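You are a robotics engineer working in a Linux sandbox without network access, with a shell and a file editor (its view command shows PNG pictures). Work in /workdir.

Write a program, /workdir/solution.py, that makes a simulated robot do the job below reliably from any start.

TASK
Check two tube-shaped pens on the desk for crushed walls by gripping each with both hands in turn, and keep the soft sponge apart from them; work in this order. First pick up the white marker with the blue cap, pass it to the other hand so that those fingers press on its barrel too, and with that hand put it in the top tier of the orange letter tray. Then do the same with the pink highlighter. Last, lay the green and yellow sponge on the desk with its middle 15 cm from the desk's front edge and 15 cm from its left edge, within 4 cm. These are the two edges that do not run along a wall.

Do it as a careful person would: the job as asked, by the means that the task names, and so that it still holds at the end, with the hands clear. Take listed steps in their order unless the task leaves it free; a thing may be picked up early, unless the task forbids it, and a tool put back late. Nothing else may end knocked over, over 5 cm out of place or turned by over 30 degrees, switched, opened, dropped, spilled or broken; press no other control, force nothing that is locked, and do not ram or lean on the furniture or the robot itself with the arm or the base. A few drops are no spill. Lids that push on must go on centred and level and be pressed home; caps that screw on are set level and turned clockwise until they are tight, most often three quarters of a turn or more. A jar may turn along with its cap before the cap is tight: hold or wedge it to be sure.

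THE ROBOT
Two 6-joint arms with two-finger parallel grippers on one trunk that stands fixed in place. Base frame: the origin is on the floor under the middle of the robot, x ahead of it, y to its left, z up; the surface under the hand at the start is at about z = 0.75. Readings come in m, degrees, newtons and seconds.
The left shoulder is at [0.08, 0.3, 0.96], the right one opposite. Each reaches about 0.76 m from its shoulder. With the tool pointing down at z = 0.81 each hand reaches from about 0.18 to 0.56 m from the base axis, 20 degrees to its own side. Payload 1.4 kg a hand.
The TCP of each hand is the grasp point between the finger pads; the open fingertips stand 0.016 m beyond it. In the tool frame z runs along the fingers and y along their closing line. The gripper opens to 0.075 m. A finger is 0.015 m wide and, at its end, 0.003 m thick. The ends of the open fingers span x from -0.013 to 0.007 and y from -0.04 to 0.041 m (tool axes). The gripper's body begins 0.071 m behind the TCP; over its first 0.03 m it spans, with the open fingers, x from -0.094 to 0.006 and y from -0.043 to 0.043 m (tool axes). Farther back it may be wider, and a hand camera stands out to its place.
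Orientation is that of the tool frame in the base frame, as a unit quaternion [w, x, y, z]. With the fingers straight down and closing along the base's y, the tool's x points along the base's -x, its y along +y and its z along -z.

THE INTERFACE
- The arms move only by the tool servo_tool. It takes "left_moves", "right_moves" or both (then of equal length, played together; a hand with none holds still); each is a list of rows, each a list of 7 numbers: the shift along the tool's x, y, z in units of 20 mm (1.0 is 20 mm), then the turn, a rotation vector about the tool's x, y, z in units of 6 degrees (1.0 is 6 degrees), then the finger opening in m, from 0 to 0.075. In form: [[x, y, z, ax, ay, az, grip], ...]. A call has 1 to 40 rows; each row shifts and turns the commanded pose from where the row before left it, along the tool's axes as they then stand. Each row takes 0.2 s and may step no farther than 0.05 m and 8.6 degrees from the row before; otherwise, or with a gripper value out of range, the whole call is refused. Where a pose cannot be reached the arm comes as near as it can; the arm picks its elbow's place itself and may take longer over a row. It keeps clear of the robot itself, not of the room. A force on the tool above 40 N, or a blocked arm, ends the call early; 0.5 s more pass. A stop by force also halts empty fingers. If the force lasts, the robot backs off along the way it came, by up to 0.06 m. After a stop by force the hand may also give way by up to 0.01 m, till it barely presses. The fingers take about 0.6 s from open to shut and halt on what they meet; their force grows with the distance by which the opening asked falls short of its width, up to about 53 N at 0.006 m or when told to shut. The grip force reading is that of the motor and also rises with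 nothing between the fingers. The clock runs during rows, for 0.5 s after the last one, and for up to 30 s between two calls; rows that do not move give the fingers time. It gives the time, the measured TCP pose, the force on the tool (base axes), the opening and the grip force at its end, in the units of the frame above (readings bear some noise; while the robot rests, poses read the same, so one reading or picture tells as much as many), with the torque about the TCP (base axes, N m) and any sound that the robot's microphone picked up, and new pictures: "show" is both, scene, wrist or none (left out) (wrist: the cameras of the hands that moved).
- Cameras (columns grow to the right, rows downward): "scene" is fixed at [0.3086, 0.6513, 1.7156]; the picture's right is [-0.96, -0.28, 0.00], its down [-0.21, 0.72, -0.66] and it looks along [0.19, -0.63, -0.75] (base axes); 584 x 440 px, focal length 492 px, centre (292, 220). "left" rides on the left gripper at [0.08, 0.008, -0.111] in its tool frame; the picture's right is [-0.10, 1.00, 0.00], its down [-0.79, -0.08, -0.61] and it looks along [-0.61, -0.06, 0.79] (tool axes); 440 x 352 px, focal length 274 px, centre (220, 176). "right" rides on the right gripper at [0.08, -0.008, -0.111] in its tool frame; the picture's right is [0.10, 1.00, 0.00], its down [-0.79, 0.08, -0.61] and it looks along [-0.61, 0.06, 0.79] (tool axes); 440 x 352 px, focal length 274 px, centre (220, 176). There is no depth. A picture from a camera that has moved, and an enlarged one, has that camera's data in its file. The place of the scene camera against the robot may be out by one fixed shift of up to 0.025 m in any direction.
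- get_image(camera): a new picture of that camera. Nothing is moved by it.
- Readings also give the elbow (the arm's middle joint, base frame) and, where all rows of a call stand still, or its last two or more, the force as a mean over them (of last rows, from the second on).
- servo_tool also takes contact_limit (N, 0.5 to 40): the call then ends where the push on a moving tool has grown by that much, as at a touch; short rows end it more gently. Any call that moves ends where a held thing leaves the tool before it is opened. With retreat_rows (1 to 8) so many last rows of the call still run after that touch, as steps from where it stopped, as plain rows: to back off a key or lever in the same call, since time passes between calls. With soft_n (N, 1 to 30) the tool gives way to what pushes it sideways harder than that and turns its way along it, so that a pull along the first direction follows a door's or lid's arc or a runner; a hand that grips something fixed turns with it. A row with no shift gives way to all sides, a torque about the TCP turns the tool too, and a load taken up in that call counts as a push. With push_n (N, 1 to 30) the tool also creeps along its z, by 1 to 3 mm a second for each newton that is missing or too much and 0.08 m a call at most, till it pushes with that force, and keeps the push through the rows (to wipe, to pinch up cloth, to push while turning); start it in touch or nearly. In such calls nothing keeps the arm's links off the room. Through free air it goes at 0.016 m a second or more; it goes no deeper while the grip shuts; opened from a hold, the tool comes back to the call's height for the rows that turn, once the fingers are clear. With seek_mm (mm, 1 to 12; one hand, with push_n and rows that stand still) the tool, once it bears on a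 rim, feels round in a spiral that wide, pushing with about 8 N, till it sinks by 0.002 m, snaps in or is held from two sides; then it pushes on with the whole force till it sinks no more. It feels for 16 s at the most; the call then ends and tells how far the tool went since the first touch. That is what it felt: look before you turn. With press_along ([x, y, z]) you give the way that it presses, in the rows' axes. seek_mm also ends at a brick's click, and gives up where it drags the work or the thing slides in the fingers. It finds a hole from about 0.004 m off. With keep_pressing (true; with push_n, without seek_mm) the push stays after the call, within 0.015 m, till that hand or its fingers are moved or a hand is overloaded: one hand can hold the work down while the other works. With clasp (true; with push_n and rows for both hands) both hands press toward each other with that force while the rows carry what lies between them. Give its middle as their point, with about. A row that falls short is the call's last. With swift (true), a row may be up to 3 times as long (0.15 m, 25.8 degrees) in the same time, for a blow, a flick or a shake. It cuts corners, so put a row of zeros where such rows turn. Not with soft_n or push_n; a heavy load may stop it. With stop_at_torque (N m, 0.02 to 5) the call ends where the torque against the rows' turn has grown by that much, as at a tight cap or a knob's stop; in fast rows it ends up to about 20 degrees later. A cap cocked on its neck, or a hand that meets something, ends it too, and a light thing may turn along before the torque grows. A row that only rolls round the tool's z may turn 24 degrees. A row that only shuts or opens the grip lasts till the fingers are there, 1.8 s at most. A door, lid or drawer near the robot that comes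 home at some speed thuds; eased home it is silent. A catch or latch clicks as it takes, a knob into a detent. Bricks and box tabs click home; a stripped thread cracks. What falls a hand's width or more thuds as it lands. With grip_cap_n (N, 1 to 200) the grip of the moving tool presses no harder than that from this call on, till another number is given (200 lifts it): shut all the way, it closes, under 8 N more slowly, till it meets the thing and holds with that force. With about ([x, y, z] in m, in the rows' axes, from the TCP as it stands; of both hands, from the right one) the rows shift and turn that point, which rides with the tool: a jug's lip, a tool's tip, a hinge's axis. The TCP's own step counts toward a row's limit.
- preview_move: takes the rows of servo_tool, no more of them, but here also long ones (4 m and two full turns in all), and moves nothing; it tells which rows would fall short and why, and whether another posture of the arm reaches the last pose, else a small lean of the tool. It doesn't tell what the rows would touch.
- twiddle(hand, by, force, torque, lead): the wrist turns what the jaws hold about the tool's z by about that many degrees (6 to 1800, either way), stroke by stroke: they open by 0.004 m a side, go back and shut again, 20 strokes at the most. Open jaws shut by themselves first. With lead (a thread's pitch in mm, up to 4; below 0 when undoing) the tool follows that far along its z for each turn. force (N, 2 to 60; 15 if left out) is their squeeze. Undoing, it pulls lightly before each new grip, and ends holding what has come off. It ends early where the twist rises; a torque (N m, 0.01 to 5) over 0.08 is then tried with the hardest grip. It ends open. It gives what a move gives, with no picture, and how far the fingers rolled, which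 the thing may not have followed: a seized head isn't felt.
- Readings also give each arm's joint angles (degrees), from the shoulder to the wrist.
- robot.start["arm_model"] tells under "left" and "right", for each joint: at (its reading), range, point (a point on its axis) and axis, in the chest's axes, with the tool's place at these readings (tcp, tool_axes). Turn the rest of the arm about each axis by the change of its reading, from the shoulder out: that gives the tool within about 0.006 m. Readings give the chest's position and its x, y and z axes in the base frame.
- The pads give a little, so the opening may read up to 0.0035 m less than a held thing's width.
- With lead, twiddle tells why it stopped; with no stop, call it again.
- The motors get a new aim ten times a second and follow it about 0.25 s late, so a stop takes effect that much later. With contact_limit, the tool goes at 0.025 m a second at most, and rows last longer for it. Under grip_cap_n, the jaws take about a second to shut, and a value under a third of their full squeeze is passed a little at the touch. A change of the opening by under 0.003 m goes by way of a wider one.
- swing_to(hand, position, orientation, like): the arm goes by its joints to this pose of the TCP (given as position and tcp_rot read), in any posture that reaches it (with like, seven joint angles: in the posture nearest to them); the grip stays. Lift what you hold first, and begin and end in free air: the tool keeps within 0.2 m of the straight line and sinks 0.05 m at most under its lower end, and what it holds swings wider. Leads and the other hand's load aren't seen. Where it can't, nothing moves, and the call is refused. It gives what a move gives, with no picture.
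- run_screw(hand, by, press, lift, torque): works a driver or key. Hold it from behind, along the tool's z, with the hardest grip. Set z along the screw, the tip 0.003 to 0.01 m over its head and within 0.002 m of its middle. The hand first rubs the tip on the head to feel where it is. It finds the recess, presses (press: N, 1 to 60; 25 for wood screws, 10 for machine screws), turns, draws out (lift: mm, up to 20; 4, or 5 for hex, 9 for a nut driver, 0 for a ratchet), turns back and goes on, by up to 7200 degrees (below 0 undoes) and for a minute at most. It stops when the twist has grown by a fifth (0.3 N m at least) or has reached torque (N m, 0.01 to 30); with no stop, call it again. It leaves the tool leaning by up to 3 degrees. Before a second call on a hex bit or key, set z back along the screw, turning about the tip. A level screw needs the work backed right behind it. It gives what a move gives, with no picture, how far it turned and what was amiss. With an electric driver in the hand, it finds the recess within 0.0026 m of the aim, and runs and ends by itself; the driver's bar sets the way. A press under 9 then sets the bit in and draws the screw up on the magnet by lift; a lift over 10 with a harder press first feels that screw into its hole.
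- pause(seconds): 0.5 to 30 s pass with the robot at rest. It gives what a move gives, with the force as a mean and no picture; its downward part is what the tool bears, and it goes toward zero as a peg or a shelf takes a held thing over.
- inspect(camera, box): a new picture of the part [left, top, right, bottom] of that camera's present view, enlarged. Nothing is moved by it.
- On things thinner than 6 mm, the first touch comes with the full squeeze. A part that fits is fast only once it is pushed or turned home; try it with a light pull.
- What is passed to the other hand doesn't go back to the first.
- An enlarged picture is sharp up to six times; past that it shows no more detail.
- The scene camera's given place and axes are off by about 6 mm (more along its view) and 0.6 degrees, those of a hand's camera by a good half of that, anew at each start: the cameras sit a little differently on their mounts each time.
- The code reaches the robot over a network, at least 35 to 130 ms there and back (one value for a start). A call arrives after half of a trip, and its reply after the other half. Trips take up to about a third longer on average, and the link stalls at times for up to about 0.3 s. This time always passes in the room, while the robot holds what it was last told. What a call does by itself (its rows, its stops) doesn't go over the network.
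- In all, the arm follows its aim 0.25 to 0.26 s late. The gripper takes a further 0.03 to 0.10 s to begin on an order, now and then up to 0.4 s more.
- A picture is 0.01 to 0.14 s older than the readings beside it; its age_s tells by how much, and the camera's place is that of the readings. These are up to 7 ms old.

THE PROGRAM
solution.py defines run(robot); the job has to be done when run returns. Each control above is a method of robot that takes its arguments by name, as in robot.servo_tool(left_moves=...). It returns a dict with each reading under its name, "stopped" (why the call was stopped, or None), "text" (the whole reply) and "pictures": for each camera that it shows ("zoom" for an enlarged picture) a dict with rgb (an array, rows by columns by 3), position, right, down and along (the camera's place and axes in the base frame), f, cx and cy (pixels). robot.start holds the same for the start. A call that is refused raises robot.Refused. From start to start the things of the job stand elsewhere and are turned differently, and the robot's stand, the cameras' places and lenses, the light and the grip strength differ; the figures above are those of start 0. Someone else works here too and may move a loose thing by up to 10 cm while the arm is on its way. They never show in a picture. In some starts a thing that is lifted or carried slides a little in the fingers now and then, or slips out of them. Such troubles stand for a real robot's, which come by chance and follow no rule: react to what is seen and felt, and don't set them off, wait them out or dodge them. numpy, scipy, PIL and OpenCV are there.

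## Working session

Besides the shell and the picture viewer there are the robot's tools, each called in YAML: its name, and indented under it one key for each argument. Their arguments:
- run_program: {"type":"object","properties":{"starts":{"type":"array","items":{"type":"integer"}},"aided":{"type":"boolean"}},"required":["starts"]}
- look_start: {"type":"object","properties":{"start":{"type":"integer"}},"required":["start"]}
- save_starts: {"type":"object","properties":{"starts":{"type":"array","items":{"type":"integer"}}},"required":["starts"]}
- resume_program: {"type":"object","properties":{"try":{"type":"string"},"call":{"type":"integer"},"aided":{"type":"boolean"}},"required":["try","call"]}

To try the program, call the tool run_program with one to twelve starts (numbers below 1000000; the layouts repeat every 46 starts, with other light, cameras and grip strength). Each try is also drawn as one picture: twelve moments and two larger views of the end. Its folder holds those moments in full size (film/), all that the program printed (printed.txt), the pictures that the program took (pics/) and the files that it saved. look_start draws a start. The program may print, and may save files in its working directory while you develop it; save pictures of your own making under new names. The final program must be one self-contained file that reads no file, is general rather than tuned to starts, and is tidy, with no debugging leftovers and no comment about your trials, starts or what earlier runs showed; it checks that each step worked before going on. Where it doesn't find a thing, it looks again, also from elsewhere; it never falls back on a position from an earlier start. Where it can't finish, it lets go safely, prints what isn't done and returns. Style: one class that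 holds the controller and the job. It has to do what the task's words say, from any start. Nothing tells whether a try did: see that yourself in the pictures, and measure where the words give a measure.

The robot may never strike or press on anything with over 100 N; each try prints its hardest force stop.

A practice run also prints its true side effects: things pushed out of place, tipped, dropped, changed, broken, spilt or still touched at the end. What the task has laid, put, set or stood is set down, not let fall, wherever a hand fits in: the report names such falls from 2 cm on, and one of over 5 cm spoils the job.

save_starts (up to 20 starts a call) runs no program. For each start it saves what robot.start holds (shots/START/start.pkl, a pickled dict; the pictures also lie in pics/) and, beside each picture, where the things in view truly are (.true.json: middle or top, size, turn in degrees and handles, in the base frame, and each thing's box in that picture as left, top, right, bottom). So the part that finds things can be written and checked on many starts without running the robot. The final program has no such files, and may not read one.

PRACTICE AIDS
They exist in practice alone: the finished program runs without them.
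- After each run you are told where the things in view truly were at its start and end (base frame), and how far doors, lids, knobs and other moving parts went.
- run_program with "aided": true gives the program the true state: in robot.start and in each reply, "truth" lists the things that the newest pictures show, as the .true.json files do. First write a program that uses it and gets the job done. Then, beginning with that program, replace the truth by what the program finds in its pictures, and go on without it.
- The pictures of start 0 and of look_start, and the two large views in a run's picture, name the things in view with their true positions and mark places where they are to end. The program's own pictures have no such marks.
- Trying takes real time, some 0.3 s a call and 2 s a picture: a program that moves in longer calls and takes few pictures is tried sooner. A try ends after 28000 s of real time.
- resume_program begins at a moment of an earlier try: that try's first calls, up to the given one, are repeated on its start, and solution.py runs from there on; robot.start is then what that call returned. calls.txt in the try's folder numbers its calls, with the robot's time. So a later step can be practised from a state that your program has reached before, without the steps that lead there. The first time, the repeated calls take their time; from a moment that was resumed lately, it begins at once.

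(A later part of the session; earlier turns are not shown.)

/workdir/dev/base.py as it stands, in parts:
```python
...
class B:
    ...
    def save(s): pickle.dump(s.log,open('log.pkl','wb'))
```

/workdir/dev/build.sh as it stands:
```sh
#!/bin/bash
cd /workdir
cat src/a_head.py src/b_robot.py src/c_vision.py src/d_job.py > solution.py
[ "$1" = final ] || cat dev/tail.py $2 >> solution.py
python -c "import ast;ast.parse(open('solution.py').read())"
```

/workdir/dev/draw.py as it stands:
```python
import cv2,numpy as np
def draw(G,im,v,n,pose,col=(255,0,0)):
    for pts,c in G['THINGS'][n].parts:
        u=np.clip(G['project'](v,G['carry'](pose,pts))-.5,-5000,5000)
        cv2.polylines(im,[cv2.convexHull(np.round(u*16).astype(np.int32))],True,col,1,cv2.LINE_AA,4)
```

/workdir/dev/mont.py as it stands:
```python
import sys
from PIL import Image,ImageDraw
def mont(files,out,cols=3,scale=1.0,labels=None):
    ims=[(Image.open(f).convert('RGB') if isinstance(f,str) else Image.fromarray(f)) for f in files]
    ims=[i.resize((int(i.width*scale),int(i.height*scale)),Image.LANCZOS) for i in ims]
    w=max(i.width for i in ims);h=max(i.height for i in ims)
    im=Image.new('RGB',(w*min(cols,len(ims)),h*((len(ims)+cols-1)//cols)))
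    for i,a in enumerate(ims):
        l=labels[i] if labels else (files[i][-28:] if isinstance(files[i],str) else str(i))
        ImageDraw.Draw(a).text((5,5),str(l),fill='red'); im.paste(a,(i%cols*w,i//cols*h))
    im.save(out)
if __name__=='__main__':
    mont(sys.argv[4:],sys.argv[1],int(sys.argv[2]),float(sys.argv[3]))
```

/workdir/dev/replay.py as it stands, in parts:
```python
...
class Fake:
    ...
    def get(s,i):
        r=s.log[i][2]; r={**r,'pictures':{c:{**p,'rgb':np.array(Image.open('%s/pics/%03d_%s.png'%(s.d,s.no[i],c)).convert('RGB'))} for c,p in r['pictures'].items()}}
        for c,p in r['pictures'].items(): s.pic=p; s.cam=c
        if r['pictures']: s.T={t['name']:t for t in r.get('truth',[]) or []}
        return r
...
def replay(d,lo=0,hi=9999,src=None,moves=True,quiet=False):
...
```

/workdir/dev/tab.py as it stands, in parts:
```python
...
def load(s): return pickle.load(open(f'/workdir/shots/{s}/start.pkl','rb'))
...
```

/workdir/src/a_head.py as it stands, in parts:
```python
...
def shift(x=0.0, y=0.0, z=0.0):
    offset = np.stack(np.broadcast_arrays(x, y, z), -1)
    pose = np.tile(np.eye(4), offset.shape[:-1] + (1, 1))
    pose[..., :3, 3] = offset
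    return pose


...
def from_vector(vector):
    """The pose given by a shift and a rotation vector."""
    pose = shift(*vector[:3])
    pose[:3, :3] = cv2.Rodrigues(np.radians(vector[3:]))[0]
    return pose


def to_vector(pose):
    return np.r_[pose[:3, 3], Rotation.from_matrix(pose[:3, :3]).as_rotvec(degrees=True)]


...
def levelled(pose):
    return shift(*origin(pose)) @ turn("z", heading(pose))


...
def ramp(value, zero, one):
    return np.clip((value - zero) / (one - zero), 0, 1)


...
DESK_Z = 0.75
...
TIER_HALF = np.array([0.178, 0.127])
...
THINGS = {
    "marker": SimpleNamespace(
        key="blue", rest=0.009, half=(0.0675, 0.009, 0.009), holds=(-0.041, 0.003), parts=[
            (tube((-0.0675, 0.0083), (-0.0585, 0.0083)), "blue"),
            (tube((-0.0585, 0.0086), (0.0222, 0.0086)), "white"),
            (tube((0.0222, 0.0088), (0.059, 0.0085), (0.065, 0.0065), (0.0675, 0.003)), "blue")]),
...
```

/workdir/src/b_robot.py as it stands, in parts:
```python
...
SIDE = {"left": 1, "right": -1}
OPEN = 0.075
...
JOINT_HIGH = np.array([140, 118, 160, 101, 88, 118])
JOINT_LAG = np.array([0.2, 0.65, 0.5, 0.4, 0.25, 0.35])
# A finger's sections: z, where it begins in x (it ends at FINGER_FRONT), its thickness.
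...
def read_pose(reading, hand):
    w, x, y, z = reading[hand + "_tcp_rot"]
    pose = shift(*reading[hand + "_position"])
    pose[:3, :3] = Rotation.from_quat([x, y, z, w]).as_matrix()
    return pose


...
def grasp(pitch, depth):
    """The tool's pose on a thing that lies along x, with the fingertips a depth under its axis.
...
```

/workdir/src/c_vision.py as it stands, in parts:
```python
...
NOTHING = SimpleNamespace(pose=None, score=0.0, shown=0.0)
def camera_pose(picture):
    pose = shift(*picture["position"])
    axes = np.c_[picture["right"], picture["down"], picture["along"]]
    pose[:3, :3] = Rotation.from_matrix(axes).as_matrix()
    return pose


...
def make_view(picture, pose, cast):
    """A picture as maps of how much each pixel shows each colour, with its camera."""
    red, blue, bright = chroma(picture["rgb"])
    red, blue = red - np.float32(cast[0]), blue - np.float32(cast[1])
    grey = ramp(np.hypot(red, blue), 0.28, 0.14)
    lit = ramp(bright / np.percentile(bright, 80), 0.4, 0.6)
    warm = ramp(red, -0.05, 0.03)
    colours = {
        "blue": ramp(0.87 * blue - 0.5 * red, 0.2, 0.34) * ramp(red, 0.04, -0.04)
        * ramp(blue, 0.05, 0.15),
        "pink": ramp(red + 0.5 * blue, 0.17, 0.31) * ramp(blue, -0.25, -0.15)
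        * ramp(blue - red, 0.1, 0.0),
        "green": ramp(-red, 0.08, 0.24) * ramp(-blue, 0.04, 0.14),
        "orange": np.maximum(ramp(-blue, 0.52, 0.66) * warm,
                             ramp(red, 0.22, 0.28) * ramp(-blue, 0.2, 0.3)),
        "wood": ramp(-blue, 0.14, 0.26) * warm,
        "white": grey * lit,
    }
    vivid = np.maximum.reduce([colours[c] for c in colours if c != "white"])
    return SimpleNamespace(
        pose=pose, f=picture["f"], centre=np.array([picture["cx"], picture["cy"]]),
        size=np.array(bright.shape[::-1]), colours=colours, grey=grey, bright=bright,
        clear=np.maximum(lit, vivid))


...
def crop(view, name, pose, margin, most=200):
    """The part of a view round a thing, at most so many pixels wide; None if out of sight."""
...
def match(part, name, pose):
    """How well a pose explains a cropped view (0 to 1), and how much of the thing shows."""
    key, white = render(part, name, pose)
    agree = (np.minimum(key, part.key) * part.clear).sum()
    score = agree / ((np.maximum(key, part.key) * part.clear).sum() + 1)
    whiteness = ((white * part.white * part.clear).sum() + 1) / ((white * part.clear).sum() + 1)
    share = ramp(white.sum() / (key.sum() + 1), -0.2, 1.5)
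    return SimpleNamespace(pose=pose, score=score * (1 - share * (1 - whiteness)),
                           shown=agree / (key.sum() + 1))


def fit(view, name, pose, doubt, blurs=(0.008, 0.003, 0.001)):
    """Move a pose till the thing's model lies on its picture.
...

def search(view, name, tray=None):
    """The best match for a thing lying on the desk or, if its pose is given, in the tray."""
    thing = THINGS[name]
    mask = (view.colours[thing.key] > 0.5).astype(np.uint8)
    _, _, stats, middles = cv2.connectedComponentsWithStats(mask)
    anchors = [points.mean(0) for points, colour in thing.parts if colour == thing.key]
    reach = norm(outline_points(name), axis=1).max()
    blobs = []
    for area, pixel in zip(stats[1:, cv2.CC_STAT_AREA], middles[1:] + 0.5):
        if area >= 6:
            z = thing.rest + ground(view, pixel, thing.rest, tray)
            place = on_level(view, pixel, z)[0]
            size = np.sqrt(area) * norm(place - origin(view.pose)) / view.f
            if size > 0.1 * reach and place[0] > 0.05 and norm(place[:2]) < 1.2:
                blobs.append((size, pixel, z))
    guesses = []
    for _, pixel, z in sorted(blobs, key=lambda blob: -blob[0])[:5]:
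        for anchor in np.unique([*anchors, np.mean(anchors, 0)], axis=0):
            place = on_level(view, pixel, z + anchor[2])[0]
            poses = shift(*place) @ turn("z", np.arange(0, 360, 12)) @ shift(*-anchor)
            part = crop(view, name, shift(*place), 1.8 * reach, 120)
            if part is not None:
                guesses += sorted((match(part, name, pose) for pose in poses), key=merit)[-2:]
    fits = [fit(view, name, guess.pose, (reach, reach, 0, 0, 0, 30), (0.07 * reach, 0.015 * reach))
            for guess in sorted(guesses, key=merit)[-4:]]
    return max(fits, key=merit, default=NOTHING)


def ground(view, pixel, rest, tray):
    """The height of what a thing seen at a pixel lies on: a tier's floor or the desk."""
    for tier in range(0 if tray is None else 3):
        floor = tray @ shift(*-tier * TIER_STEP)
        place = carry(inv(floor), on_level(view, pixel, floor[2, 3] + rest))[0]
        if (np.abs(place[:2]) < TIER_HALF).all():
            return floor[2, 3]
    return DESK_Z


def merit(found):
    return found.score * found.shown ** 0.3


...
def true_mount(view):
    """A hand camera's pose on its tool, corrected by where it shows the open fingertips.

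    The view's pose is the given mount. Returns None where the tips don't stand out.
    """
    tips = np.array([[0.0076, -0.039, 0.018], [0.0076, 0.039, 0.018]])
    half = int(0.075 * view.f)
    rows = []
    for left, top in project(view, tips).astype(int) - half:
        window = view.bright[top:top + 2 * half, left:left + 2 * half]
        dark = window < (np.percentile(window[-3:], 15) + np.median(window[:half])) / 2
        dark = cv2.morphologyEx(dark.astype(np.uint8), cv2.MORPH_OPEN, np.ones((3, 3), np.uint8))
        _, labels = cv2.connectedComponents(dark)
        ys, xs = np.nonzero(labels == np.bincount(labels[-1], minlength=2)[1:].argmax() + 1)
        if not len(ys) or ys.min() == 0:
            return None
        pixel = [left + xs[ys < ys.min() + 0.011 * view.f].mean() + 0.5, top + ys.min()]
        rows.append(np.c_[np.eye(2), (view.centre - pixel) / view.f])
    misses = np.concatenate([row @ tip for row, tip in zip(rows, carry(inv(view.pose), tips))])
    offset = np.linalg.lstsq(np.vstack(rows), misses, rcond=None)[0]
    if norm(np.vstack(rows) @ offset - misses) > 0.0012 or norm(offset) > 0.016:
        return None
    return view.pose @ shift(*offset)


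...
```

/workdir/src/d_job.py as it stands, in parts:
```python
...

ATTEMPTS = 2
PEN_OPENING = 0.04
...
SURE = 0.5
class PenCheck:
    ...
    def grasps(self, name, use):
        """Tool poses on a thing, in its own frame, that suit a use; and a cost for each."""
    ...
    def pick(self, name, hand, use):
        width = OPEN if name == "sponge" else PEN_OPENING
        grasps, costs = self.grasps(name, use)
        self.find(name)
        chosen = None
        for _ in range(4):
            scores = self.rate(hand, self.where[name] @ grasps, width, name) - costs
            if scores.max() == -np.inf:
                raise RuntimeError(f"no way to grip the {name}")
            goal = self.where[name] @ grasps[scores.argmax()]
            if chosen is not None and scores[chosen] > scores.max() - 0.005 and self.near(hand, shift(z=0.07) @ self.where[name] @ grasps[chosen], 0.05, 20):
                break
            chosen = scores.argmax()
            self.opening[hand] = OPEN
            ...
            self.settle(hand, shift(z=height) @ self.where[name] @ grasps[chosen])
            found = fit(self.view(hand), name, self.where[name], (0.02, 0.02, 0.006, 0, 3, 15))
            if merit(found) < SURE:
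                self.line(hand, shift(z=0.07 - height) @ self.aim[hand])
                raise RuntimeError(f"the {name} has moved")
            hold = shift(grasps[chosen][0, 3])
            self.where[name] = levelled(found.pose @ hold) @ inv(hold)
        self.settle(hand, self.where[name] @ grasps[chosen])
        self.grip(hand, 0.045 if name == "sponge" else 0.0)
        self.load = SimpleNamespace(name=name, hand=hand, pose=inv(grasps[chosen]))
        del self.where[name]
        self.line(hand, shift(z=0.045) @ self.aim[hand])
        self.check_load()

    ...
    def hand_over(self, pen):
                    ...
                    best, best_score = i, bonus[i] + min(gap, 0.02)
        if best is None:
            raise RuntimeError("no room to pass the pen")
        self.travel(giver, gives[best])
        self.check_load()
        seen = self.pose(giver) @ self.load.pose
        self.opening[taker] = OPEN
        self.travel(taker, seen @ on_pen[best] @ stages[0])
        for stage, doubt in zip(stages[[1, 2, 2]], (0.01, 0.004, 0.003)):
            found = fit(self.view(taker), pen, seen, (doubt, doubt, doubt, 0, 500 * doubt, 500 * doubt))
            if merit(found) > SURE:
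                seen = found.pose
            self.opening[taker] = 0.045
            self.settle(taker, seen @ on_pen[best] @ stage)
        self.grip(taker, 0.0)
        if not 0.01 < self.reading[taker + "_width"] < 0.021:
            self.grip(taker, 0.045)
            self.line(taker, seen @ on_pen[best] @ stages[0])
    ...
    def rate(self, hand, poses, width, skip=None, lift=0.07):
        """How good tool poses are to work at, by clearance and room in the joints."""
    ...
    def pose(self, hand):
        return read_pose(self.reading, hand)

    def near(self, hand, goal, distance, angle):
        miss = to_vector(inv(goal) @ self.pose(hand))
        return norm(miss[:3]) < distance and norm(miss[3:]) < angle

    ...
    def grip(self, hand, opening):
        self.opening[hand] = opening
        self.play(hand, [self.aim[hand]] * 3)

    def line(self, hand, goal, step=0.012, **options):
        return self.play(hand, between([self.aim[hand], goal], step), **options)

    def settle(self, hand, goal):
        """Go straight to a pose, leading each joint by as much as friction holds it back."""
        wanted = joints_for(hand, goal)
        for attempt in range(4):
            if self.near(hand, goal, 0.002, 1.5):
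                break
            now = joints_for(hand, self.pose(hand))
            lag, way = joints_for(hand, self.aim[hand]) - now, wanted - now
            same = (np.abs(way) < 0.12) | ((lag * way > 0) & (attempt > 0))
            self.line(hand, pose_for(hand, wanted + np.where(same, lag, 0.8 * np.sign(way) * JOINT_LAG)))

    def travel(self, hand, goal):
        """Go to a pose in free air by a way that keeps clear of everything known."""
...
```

```bash
cd /workdir && python - <<'EOF'
b=open('src/b_robot.py').read().replace("[0.2, 0.65, 0.5, 0.4, 0.25, 0.35]","[0.2, 0.85, 0.55, 0.45, 0.25, 0.4]"); open('src/b_robot.py','w').write(b)
c=open('src/c_vision.py').read()
c=c.replace("[[0.0076, -0.039, 0.018], [0.0076, 0.039, 0.018]]","[[0.0064, -0.039, 0.014], [0.0064, 0.039, 0.014]]")
c=c.replace('''    vivid = np.maximum.reduce([colours[c] for c in colours if c != "white"])
''','''    vivid = np.maximum.reduce([colours[thing.key] for thing in THINGS.values()]
                              + [ramp(-blue, 0.3, 0.38)])
''')
c=c.replace("        if (np.abs(place[:2]) < TIER_HALF).all():","        if view.pose[2, 3] > floor[2, 3] + rest and (np.abs(place[:2]) < TIER_HALF).all():")
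c=c.replace('''    whiteness = ((white * part.white * part.clear).sum() + 1) / ((white * part.clear).sum() + 1)
''','''    pale = (white * part.white * part.clear).sum()
    whiteness = (pale + 1) / ((white * part.clear).sum() + 1)
''').replace("shown=agree / (key.sum() + 1))","shown=(agree + 0.5 * pale) / (key.sum() + 0.5 * white.sum() + 1))")
c=c.replace('''def search(view''','''def track(view, name, pose, doubt):
    """Like fit, but where the model may begin well beside the thing's picture."""
    offsets = np.random.default_rng(0).normal(size=(250, 6)) * doubt
    part = crop(view, name, pose, 2.5 * max(doubt[:3]), 150)
    if part is None:
        return NOTHING

    def worth(found):
        if found.pose is None:
            return 0.0
        strain = to_vector(inv(pose) @ found.pose) / np.maximum(doubt, 1e-3)
        return merit(found) / (1 + 0.015 * strain @ strain)

    guesses = sorted((match(part, name, pose @ from_vector(o)) for o in offsets), key=worth)
    starts = [pose] + [guess.pose for guess in guesses[-2:]]
    return max((fit(view, name, start, doubt, (0.003, 0.001)) for start in starts), key=worth)


def search(view''')
open('src/c_vision.py','w').write(c)

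d=open('src/d_job.py').read()
i=d.index("        chosen = None\n"); j=d.index("        self.grip(hand, 0.045 if name")
d=d[:i]+'''        chosen, height = None, None
        for _ in range(9):
            scores = self.rate(hand, self.where[name] @ grasps, width, name) - costs
            if scores.max() == -np.inf:
                raise RuntimeError(f"no way to grip the {name}")
            if chosen is None or scores[chosen] < scores.max() - 0.006:
                chosen = scores.argmax()
            goal = self.where[name] @ grasps[chosen]
            if height is None or not self.near(hand, shift(z=height) @ goal, 0.012 + 0.3 * height, 15):
                height = 0.075
                self.rise(hand)
                self.opening[hand] = OPEN
                self.travel(hand, shift(z=height) @ goal)
            elif height > 0.05:
                height = 0.04 if name == "sponge" else 0.03
                self.opening[hand] = width
                self.settle(hand, shift(z=height) @ goal, 1)
            elif height > 0:
                height = 0.0
                self.settle(hand, shift(z=-0.003) @ goal, 1)
            else:
                break
            view = self.view(hand)
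            found = fit(view, name, self.where[name], (0.02, 0.02, 0.003, 0, 2, 15))
            if merit(found) < 0.7 or height > 0.05:
                found = max(found, search(view, name, self.where["tray"]), key=merit)
            if merit(found) < SURE:
                self.rise(hand)
                raise RuntimeError(f"the {name} isn't under the hand")
            self.where[name] = levelled(found.pose)
            self.where[name][2, 3] = DESK_Z + THINGS[name].rest
'''+d[j:]
d=d.replace('''    def settle(self, hand, goal):''','''    def rise(self, hand):
        self.line(hand, shift(z=max(DESK_Z + 0.07 - self.pose(hand)[2, 3], 0)) @ self.aim[hand])

    def settle(self, hand, goal, tries=3):''').replace("for attempt in range(4):\n            if self.near(hand, goal, 0.002","for attempt in range(tries):\n            if self.near(hand, goal, 0.002")
d=d.replace("np.where(same, lag, 0.8 * np.sign(way) * JOINT_LAG)))","np.where(same, np.clip(lag, -1.8 * JOINT_LAG, 1.8 * JOINT_LAG), np.sign(way) * JOINT_LAG)))")
d=d.replace('''zip(stages[[1, 2, 2]], (0.01, 0.004, 0.003)):
            found = fit(self.view(taker), pen, seen, (doubt, doubt, doubt, 0, 500 * doubt, 500 * doubt))''','''zip(stages[[1, 2, 2]], (0.015, 0.005, 0.004)):
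            found = track(self.view(taker), pen, seen, (doubt / 2, doubt, doubt, 0, 400 * doubt, 400 * doubt))''')
d=d.replace("        self.line(hand, shift(z=0.045) @ self.aim[hand])\n","        self.settle(hand, shift(z=0.045) @ self.pose(hand), 1)\n")
d=d.replace("ATTEMPTS = 2","ATTEMPTS = 3")
open('src/d_job.py','w').write(d)
EOF
dev/build.sh dev
```

```text
(no output)
```

run_program:
  starts: [0]
  aided: true

```text
start 0: the program ran to its end; ended at 184 s after 119 calls; force stops 1, the hardest at 40 N; side effects: sponge is still touched; picture: runs/010_start0/film.png
truly, at the start (base frame, m): marker pen middle [0.506, -0.353, 0.759], turned 60.0 degrees; third letter tray top [0.772, 0.103, 0.934], turned -46.0 degrees; highlighter middle [0.268, -0.364, 0.758], turned 77.0 degrees; sponge middle [0.46, -0.148, 0.766]; desk top top [0.894, -0.377, 0.75], turned -45.0 degrees; eraser middle [0.383, -0.494, 0.756], turned -45.0 degrees; lower front tray link middle [0.636, -0.03, 0.825], turned to 0.0 degrees (shut 0.0, open 39.0); upper front tray link middle [0.689, 0.022, 0.914], turned to 0.0 degrees (shut 0.0, open 39.0); second tray tier middle [0.735, 0.067, 0.856], turned to 0.0 degrees (shut 0.0, open 39.0); three-tier letter tray middle [0.666, -0.001, 0.784], turned -46.0 degrees; lower rear tray link middle [0.758, 0.09, 0.825], turned to 0.0 degrees (shut 0.0, open 39.0); third tray tier middle [0.788, 0.119, 0.945], turned to 0.0 degrees (shut 0.0, open 39.0); upper rear tray link middle [0.811, 0.142, 0.914], turned to 0.0 degrees (shut 0.0, open 39.0); voucher file cover middle [0.818, -0.353, 0.752], turned to -0.0 degrees (shut 101.0, open 0.0)
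truly, at the end (base frame, m): marker pen middle [0.745, 0.034, 0.942], turned -50.0 degrees; third letter tray top [0.772, 0.103, 0.934], turned -46.0 degrees; highlighter middle [0.713, 0.046, 0.942], turned -51.0 degrees; sponge middle [0.166, -0.547, 1.045]; desk top top [0.894, -0.377, 0.75], turned -45.0 degrees; eraser middle [0.383, -0.494, 0.756], turned -45.0 degrees
truly, parts that move: lower front tray link turns from 0 (shut) to 39 (open) degrees: 0 at the start, 0 to 0 on the way, 0 at the end; upper front tray link turns from 0 (shut) to 39 (open) degrees: 0 at the start, 0 to 0 on the way, 0 at the end; second tray tier turns from 0 (shut) to 39 (open) degrees: 0 at the start, 0 to 0 on the way, 0 at the end; lower rear tray link turns from 0 (shut) to 39 (open) degrees: 0 at the start, 0 to 0 on the way, 0 at the end; third tray tier turns from 0 (shut) to 39 (open) degrees: 0 at the start, 0 to 0 on the way, 0 at the end; upper rear tray link turns from 0 (shut) to 39 (open) degrees: 0 at the start, 0 to 0 on the way, 0 at the end; voucher file cover turns from 101 (shut) to 0 (open) degrees: -0 at the start, -0 to -0 on the way, -0 at the end; voucher file spine turns from 90 (shut) to 0 (open) degrees: 0 at the start, 0 to 0 on the way, 0 at the end
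```

```bash
cd /workdir && python dev/replay.py 010_start0 10 200 -m | cut -c1-200 | grep -v stand_aside; python dev/mont.py v/c.png 6 0.62 $(ls v/fits/* | tail -30)
```

```text
 10 rise.line r n1 [ 144 -527 1082] lag [2 0 1] F[ 0  0 -1] w75.0/0  
 11 pick.travel r n28 [ 520 -378  845] lag [-1 -1  3] F[-8  0  0] w75.0/0  
 12   fit right mark s0.41 v0.67 d [-4 19 14  0 -2  4] err [ -3 -18  14] 1
 12   search right mark s0.73 v0.82 at [ 508 -355  759] 62 err [ 3 -2  0] 2
 13 settle.line r n5 [ 509 -354  795] lag [-2 -1 -6] F[10 -2 -1] w40.1/0  
 14   fit right mark s0.83 v0.91 d [ 8  2 -9  0 -4  0] err [ 4  6 -9] 2
 15 settle.line r n4 [ 510 -348  767] lag [ 4 -3 12] F[-5 -1  4] w40.1/0  
 16   fit right mark s0.78 v0.86 d [-1  1 -6  0  0  0] err [ 3  5 -6] 2
 17 pick.grip r n3 [ 514 -349  768] lag [ 8 -4 12] F[-4 -1  3] w15.8/52  
 18 settle.line r n6 [ 514 -347  811] lag [ -4  -2 -10] F[-7  0 -2] w15.8/52  
 19   fit right mark s0.85 v0.84 d [ 0 -1 -7  0 -1  0] err [ 3  5 -6] 2
 19 hand_over marker
 20 hand_over.travel r n27 [ 420 -213  850] lag [1 0 1] F[-2  2  2] w15.8/52  
 21   fit right mark s0.82 v0.71 d [ 1  0 -3  0 -3  0] err [  4  11 -12] -3
 22 hand_over.travel l n33 [ 365 -130  898] lag [1 0 7] F[0 2 3] w75.0/0  
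 23   fit left mark s0.00 v0.14 d [122 -56  23   0  -6 -17] err [107 -72 -45] -17
 23   fit left mark s0.88 v0.86 d [16 -2  3  0  7  3] err [  1 -10  12] 1
 23   fit left mark s0.89 v0.87 d [ 2 -4 -2  0 -1  0] err [  4 -12  12] 1
 24 settle.line l n6 [ 384 -191  888] lag [1 2 5] F[-5  8  0] w45.0/0  
 25   fit left mark s0.93 v0.89 d [-4 -2  0  0 -2 -2] err [ -1 -12  10] -1
 25   fit left mark s0.93 v0.90 d [-3  1  2  0 -1  0] err [ -1 -11  10] 0
 25   fit left mark s0.93 v0.89 d [-3  0  1  0 -1 -1] err [ -1 -12  11] -1
 26 settle.line l n3 [ 374 -207  864] lag [0 4 3] F[-5  7  4] w45.0/0  
 27   fit left mark s0.94 v0.94 d [-3  3  1  0 -2  1] err [ -2 -11  13] -1
 27   fit left mark s0.93 v0.93 d [-2  2  1  0 -1  1] err [-2 -9 13] 0
 27   fit left mark s0.93 v0.97 d [-3 -1  2  0 -2 -2] err [ -5 -12  10] -4
 28 settle.line l n2 [ 372 -206  864] lag [ 1  1 -8] F[ 5 -6 -4] w45.0/0  
 29 settle.line l n1 [ 372 -205  865] lag [ 1  2 -8] F[ 1  0 -1] w45.0/0  
 30 settle.line l n2 [ 370 -205  863] lag [1 1 7] F[-3  5  0] w45.0/0  
 31 hand_over.grip l n3 [ 370 -205  864] lag [1 1 7] F[-2  4  1] w15.8/52  
 32 hand_over.grip r n3 [ 420 -213  850] lag [1 0 1] F[-1  1  1] w35.7/0  
 33 hand_over.line r n6 [ 403 -262  875] lag [-2  1 -4] F[ 0  1 -1] w35.7/0  
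 34   fit left mark s0.89 v0.95 d [-3  0 -3  0  5  1] err [ -8 -10   8] -3
 35 put_in_tray marker
 36   search scene tray s0.95 v0.99 at [790  88 933] 43 err [ 19 -14   0] 0
 37   search zoom tray s0.95 v0.99 at [791  88 933] 43 err [ 20 -15   0] 0
 37 set_down 0.9339999999999999
 38 set_down.travel l n29 [674  35 998] lag [-2 -2  5] F[-14   5  -4] w15.6/53  
 39   fit left mark s0.88 v0.93 d [ 2  0 -1  0  1  0] err [0 3 1] 3
 41 settle.line l n2 [673  37 962] lag [ -3  -1 -19] F[ 9 -6  0] w15.6/53  
 42 settle.line l n1 [673  37 970] lag [ -3  -2 -16] F[ 4 -3 -2] w15.6/53  
 43 settle.line l n2 [677  36 977] lag [-3 -2  7] F[-10   5  -2] w15.6/53  
 44 set_down.line l n5 [677  36 977] lag [-4 -2 26] F[ 0 -1  1] w15.6/52 stopped in row 2 (left hand): the force on the tool changed by as much as was asked; the commanded pose now lies on the row's l
 45 set_down.grip l n3 [677  36 977] lag [0 0 0] F[-1  0  0] w33.6/0  
 46 set_down.line l n2 [ 675   35 1006] lag [-1 -2  8] F[-16   8  -4] w33.6/0  
 49   search scene mark s0.59 v0.74 at [766  15 943] -49 err [ 22 -19   1] 0
 50   search zoom mark s0.82 v0.93 at [766  15 943] -49 err [ 21 -18   1] 0
 50 pick highlighter right give
 51   search scene high s0.88 v0.94 at [ 279 -388  758] 76 err [ 11 -25   0] 0
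 52   search zoom high s0.91 v0.98 at [ 279 -388  758] 76 err [ 12 -24   0] 0
 53 rise.line r n1 [ 144 -529 1083] lag [ 1 -2  3] F[1 0 0] w35.7/0  
 54 pick.travel r n23 [ 280 -392  846] lag [ 0 -4  4] F[1 0 2] w74.7/0  
 55   fit right high s0.94 v0.98 d [18 14 -4  0  2  3] err [ 2 -4 -4] 2
 55   search right high s0.88 v0.92 at [ 270 -368  758] 79 err [ 2 -5  0] 2
 56 settle.line r n5 [ 267 -369  795] lag [ 1 -4  3] F[ 0 -1  0] w39.7/0  
 57   fit right high s0.95 v0.98 d [ 4  0 -5  0  1  0] err [ 3  0 -4] 3
 58 settle.line r n3 [ 267 -366  768] lag [ 1 -6  8] F[0 0 1] w39.5/0 stopped in row 3 (right hand): the force on the tool passed its limit at 40 N (the readings are from after the stop); the commande
 59   fit right high s0.95 v0.96 d [ 1  0 -5  0  2  0] err [ 3  1 -4] 3
 60 pick.grip r n3 [ 267 -367  768] lag [0 0 0] F[0 0 1] w14.6/53  
 61 settle.line r n5 [ 268 -366  815] lag [-4  1 -3] F[ 0  0 -3] w14.6/52  
 62   fit right high s0.91 v0.95 d [ 5 -1 -6  0  1  0] err [ 3  2 -5] 3
 62 hand_over highlighter
 63 hand_over.travel r n40 [ 406 -204  821] lag [-4  0  0] F[-5 -1  2] w14.6/52  
 64   fit right high s0.90 v0.94 d [ 1  0 -2  0 -1  0] err [ 7  4 -9] 0
 65 hand_over.travel l n40 [ 408 -100  846] lag [-1  7 -3] F[-6  4  4] w74.9/0  
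 66   fit left high s0.00 v0.00 d [ 35 -22   7   0  -7 -22] err [ 16 -35 -21] -20
 66   fit left high s0.84 v0.85 d [10 -6  6  0 -4  1] err [  0 -15   8] 0
 66   fit left high s0.85 v0.86 d [ 8 -3  1  0  0  1] err [  1 -19   7] 0
 67 settle.line l n6 [ 400 -171  838] lag [-1  6 -2] F[-7  6  3] w44.8/0  
 68 settle.line l n2 [ 401 -174  844] lag [ -2   7 -16] F[ 5 -3 -3] w44.8/0  
 69 settle.line l n1 [ 401 -174  844] lag [ -3   8 -17] F[ 0  0 -2] w44.8/0  
 70   fit left high s0.74 v0.79 d [ 3  0  1  0 -2 -1] err [  3 -21   8] -1
 70   fit left high s0.73 v0.79 d [ 3 -2  1  0  0 -1] err [  3 -21   8] -1
 70   fit left high s0.74 v0.79 d [ 3 -1  0  0 -1  0] err [  3 -22   8] -1
 71 settle.line l n4 [ 385 -189  822] lag [ 0  7 -4] F[-2  4  2] w44.8/0  
 72 settle.line l n2 [ 386 -192  826] lag [ -3   9 -19] F[ 2  0 -4] w44.8/0  
 73 settle.line l n1 [ 387 -193  828] lag [ -2   8 -18] F[ 1  0 -4] w44.8/0  
 74   fit left high s0.05 v0.98 d [ 1  2  2  0 -3 -3] err [  3 -21  11] -5
 74   fit left high s0.01 v0.87 d [ 0  2  1  0 -2 -2] err [  5 -20  13] -4
 74   fit left high s0.02 v0.76 d [ 0  5  2  0 -1 -1] err [  7 -18  15] -3
 75 hand_over.grip l n3 [ 387 -193  827] lag [ -3   8 -19] F[ 2  1 -1] w14.6/52  
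 76 hand_over.grip r n3 [ 407 -204  821] lag [-3  0  0] F[-3 -1  1] w35.7/0  
 77 hand_over.line r n6 [ 381 -233  861] lag [ 2  0 -2] F[ 4  1 -2] w35.7/0  
 78   fit left high s0.70 v0.90 d [-3  0  0  0  4  1] err [  1 -18   7] -3
 79 put_in_tray highlighter
 80   search scene tray s0.94 v0.98 at [791  88 933] 43 err [ 19 -15   0] 0
 81   search zoom tray s0.93 v0.98 at [791  88 933] 43 err [ 20 -15   0] 0
 81 set_down 0.9339999999999999
 82 set_down.travel l n29 [668  42 992] lag [-4 -1 -1] F[-12   5  -4] w14.6/53  cpu 1.6
 83   fit left high s0.39 v0.76 d [-12   0   5   0   0   0] err [ 1 -1  5] 2
 85 settle.line l n3 [670  45 962] lag [-3  0  1] F[-2  0  1] w14.6/53  
 86 settle.line l n1 [669  45 964] lag [-3  2 -3] F[-1  0  0] w14.6/53  
 87 settle.line l n1 [669  45 963] lag [-3  2 -3] F[-15   6  -3] w14.6/53  
 88 set_down.line l n5 [668  45 963] lag [-4  2 18] F[-8  4 -2] w14.6/53 stopped in row 3 (left hand): the force on the tool changed by as much as was asked; the commanded pose now lies on the row's l
 89 set_down.grip l n3 [668  44 963] lag [ 0 -1  0] F[0 0 0] w33.6/0  
 90 set_down.line l n3 [ 673   42 1001] lag [ 2 -1  3] F[-4  2 -2] w33.6/0  
 93   search scene high s0.80 v0.91 at [734  27 942] -51 err [ 22 -18   0] 0
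 94   search zoom high s0.89 v0.97 at [734  28 942] -50 err [ 22 -18   0] 0
 94 measure_desk
 94 lay_sponge
 94 pick sponge right lay
 95   search scene spon s0.97 v0.97 at [ 476 -167  766] 92 err [ 16 -19   0]
 96   search zoom spon s0.91 v1.00 at [ 475 -167  766] 91 err [ 16 -19   0]
 97 rise.line r n1 [ 144 -529 1077] lag [ 1 -1 -3] F[1 0 0] w35.7/0  
 98 pick.travel r n30 [ 478 -170  848] lag [ 2 -1  2] F[-3 -1 -1] w74.7/0  
 99   fit right spon s0.99 v0.99 d [20  9  1  0  5  4] err [6 0 1]
 99   search right spon s0.95 v0.96 at [ 465 -146  766] 94 err [6 2 0]
100 settle.line r n5 [ 468 -150  809] lag [5 1 6] F[1 0 1] w74.7/0  
101   fit right spon s0.99 v0.99 d [4 1 1 0 4 0] err [5 5 1]
102 settle.line r n4 [ 466 -146  769] lag [5 0 9] F[-3 -2  4] w74.7/0  
103   fit right spon s0.98 v0.99 d [2 1 0 0 5 0] err [3 6 0]
104 pick.grip r n3 [ 468 -146  768] lag [7 0 8] F[0 0 3] w46.4/8  
105 settle.line r n6 [ 470 -146  813] lag [ 0 -3 -9] F[ 1  1 -2] w45.4/8  
106   fit right spon s0.95 v0.88 d [ 6 -1 -5  0  2  1] err [ 3  8 -6]
106 set_down 0.75
107 set_down.travel r n26 [ 330 -300  810] lag [ 1  1 -2] F[ 4  0 -2] w45.4/7  
108   fit right spon s0.95 v0.88 d [ 0  0  0  0 -1  0] err [ 0 -4 -9]
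110 settle.line r n3 [ 329 -301  789] lag [4 1 2] F[-1  0  2] w45.4/7  
111 settle.line r n1 [ 325 -301  789] lag [ 3  1 -3] F[ 3  0 -1] w45.4/8  
112 settle.line r n2 [ 333 -302  794] lag [ 0  0 -4] F[ 6  0 -3] w45.4/8  
113 set_down.line r n6 [ 339 -303  780] lag [ 6 -1  2] F[0 0 2] w45.4/7  
114 set_down.grip r n3 [ 338 -303  780] lag [5 0 2] F[0 0 2] w75.0/0  
115 set_down.line r n4 [ 329 -302  813] lag [ 0  0 -5] F[ 2  0 -2] w75.0/0  
118   search scene spon s0.72 v0.96 at [  108 -1059   766] 98 err [ -62 -511 -277]
119   search zoom spon s0.67 v1.00 at [  100 -1054   766] 101 err [ -66 -507 -278]
```

View /workdir/v/c.png

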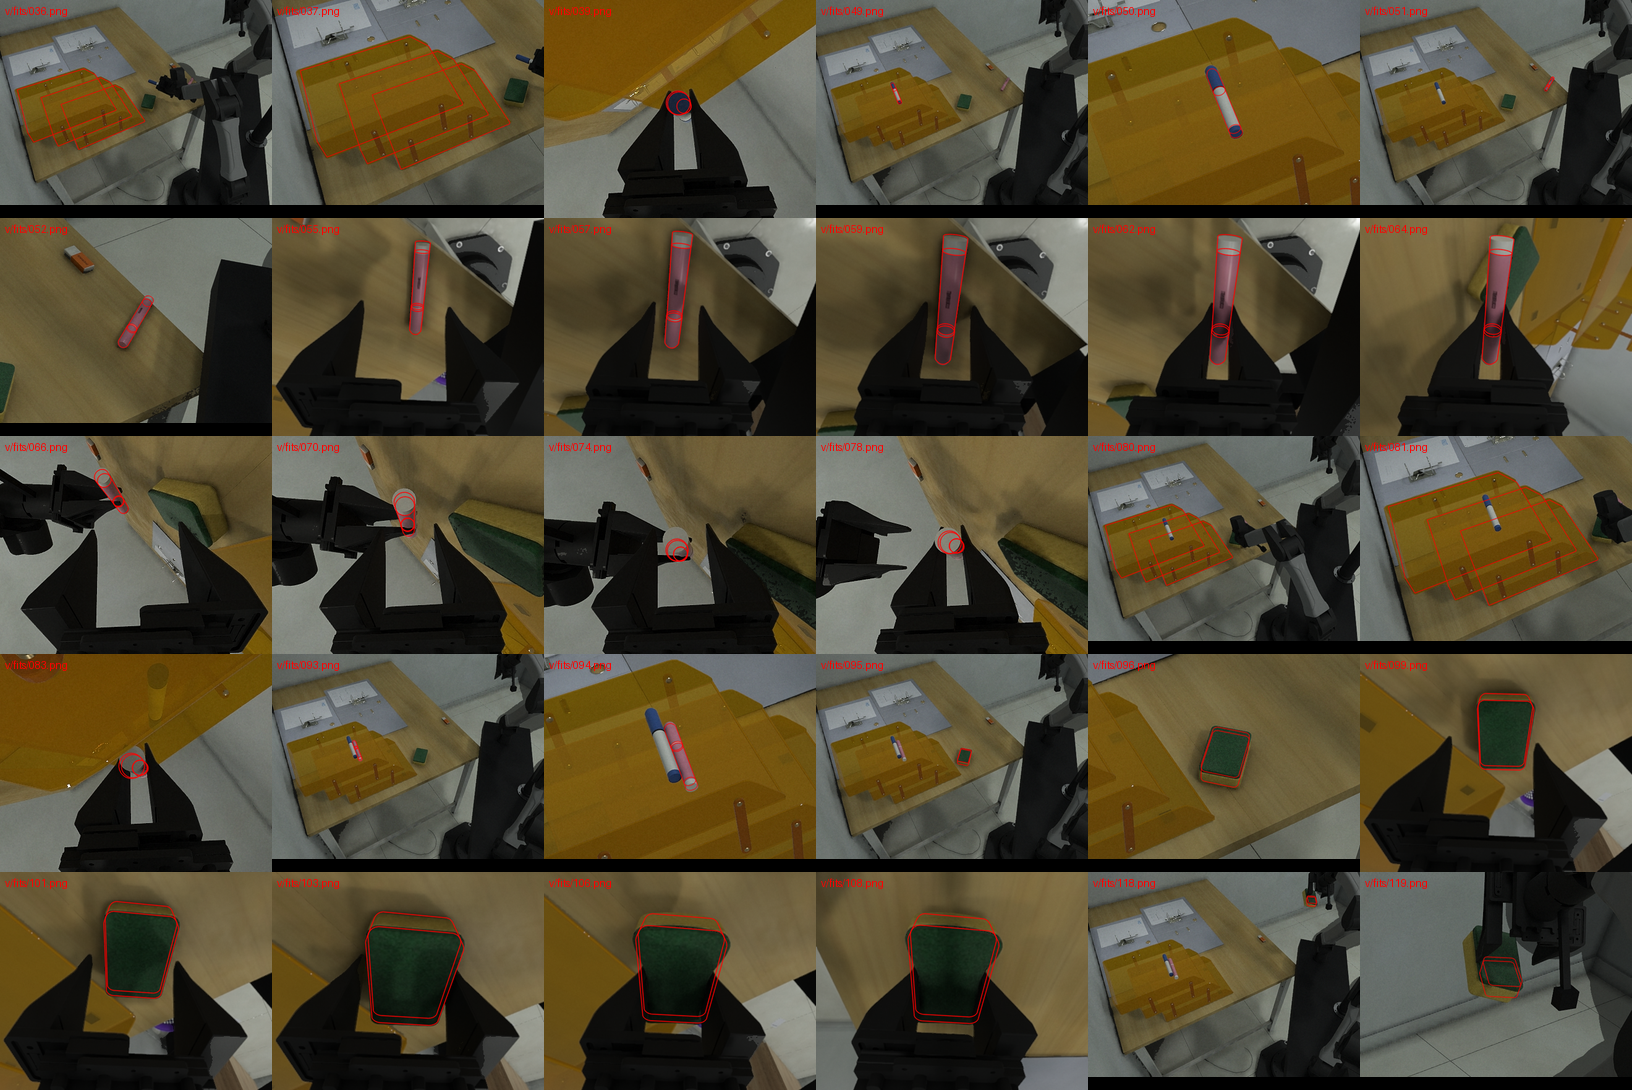

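```bash
cd /workdir && ls runs/010_start0/pics/*.png | tail -7; python dev/mont.py v/c.png 4 0.9 $(ls runs/010_start0/pics/*.png | tail -5 | grep -v scene); python - <<'EOF'
import pickle
L=pickle.load(open('runs/010_start0/log.pkl','rb'))
print(L[44][2]['stopped']);print(L[58][2]['stopped'])
for i,l in enumerate(L):
    if i>102 and l[2]['pictures']: print(i,[t for t in l[2]['truth'] if t['name']=='sponge'])
EOF
```

```text
runs/010_start0/pics/123_right.png
runs/010_start0/pics/126_right.png
runs/010_start0/pics/129_right.png
runs/010_start0/pics/130_zoom.png
runs/010_start0/pics/137_right.png
runs/010_start0/pics/140_scene.png
runs/010_start0/pics/141_zoom.png
stopped in row 2 (left hand): the force on the tool changed by as much as was asked; the commanded pose now lies on the row's line, as far along as the tool got
stopped in row 3 (right hand): the force on the tool passed its limit at 40 N (the readings are from after the stop); the commanded pose is now the measured one
103 [{'name': 'sponge', 'centre': [0.46, -0.148, 0.766], 'corners': [[0.489, -0.102, 0.753], [0.429, -0.104, 0.767], [0.432, -0.194, 0.779], [0.492, -0.192, 0.753]], 'top_z': 0.782}]
106 [{'name': 'sponge', 'centre': [0.467, -0.146, 0.809], 'corners': [[0.496, -0.101, 0.796], [0.434, -0.104, 0.796], [0.438, -0.19, 0.797], [0.499, -0.188, 0.797]], 'top_z': 0.826}]
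108 [{'name': 'sponge', 'centre': [0.336, -0.303, 0.81], 'corners': [[0.33, -0.25, 0.799], [0.284, -0.29, 0.799], [0.341, -0.355, 0.795], [0.388, -0.314, 0.795]], 'top_z': 0.828}]
109 [{'name': 'sponge', 'centre': [0.336, -0.303, 0.81], 'corners': [[0.33, -0.25, 0.799], [0.284, -0.291, 0.799], [0.341, -0.355, 0.795], [0.388, -0.314, 0.795]], 'top_z': 0.828}]
116 [{'name': 'sponge', 'centre': [0.345, -0.301, 0.776], 'corners': [[0.339, -0.246, 0.775], [0.291, -0.29, 0.781], [0.352, -0.356, 0.777], [0.4, -0.311, 0.771]], 'top_z': 0.801}]
118 [{'name': 'sponge', 'centre': [0.17, -0.548, 1.043], 'corners': [[0.189, -0.499, 1.026], [0.127, -0.517, 1.029], [0.151, -0.598, 1.059], [0.213, -0.58, 1.056]], 'top_z': 1.079}]
119 [{'name': 'sponge', 'centre': [0.167, -0.547, 1.044], 'corners': [[0.179, -0.493, 1.05], [0.125, -0.512, 1.034], [0.155, -0.601, 1.038], [0.209, -0.582, 1.054]], 'top_z': 1.078}]
```

View /workdir/v/c.png

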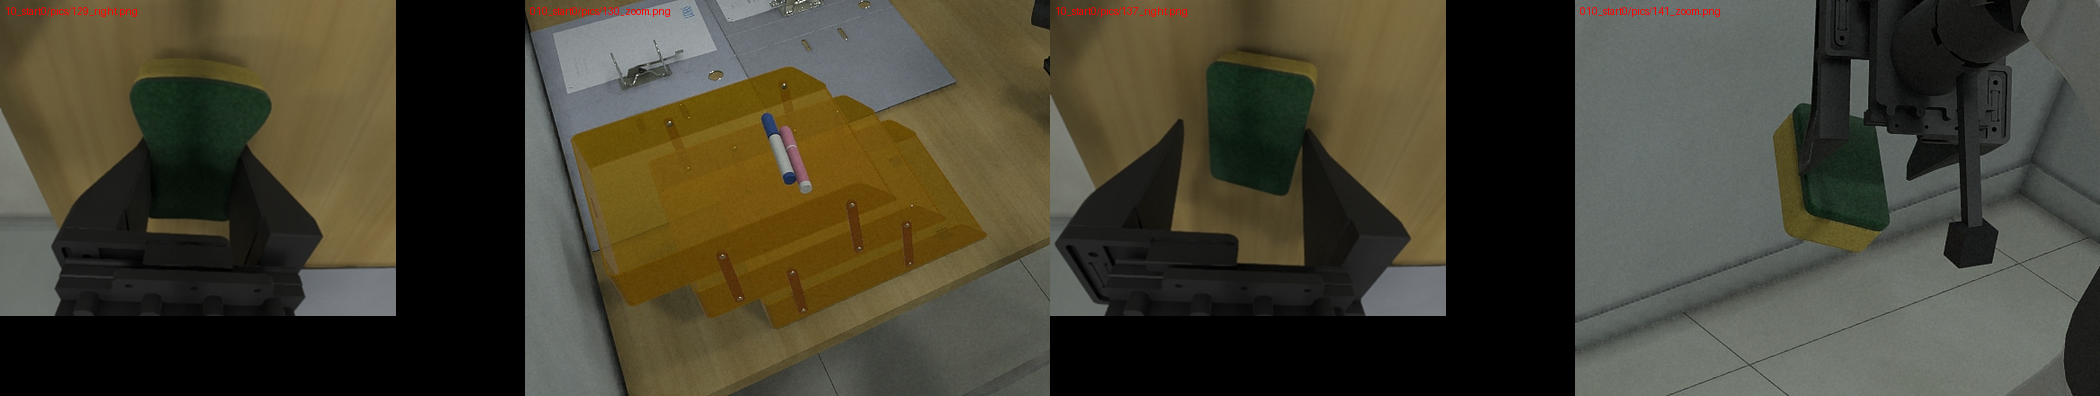

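```bash
cd /workdir && cat > dev/t9.py <<'EOF'
import sys; sys.path.insert(0,'dev')
from replay import *
o=replay('runs/010_start0',0,12,quiet=True); G=o['G']; globals().update({k:v for k,v in G.items() if k!='print'}); job=o['job']; R=o['R']
for h in SIDE: print(h,to_vector(job.mount[h])[:3]*1e3,to_vector(inv(read_pose(R.start,h))@camera_pose(R.start['pictures'][h]))[:3]*1e3)
out=[]
for i,n in[(16,'marker'),(19,'marker'),(59,'highlighter'),(62,'highlighter')]:
    r=R.get(i); p=r['pictures']['right']; v=make_view(p,job.mount['right'],job.cast['right'])
    pose=inv(shift(.003)@grasp(0,THINGS[n].rest))
    f=fit(v,n,pose,(.01,.01,0,0,4,5)); f2=fit(v,n,pose,(.01,.01,.02,0,4,5)); print(to_vector(inv(pose)@f.pose)*[1e3,1e3,1e3,1,1,1],f.score,to_vector(inv(pose)@f2.pose)*[1e3,1e3,1e3,1,1,1],f2.score)
    k=3; v2=SimpleNamespace(pose=v.pose,f=v.f*k,centre=v.centre*k)
    for im in(np.clip(p['rgb']*1.5,0,255).astype(np.uint8),(np.dstack([v.colours[THINGS[n].key],v.colours['white'],v.clear*.6])*255).astype(np.uint8)):
        im=cv2.resize(im,None,fx=k,fy=k,interpolation=cv2.INTER_CUBIC); draw(G,im,v2,n,f.pose,(255,255,0)); out.append(im[:720,180*k:260*k])
Image.fromarray(np.hstack(out)).save('v/c.png')
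EOF
python dev/t9.py
```

```text
left [  83.     7.3 -113.3] [  81.4    7.9 -111.3]
right [  77.3   -7.3 -109.8] [  80.9   -8.8 -110.6]
[-2.9  0.   0.   0.   5.   1. ] 0.68086994 [  3.3   1.  -15.2   0.   -5.5  -0.1] 0.8246859
[-3.6 -1.9  0.   0.   4.9 -0.2] 0.7098872 [ 0.2 -1.5 -9.7  0.  -1.9 -0.7] 0.86332715
[ 2.  -3.4  0.   0.   5.2 -0.3] 0.84185225 [ 5.7 -3.1 -7.5  0.   0.9 -0.4] 0.9511261
[ 2.  -1.2  0.   0.   4.8  0.5] 0.812867 [ 5.8 -0.8 -7.9  0.   0.4  0.3] 0.91670865
```

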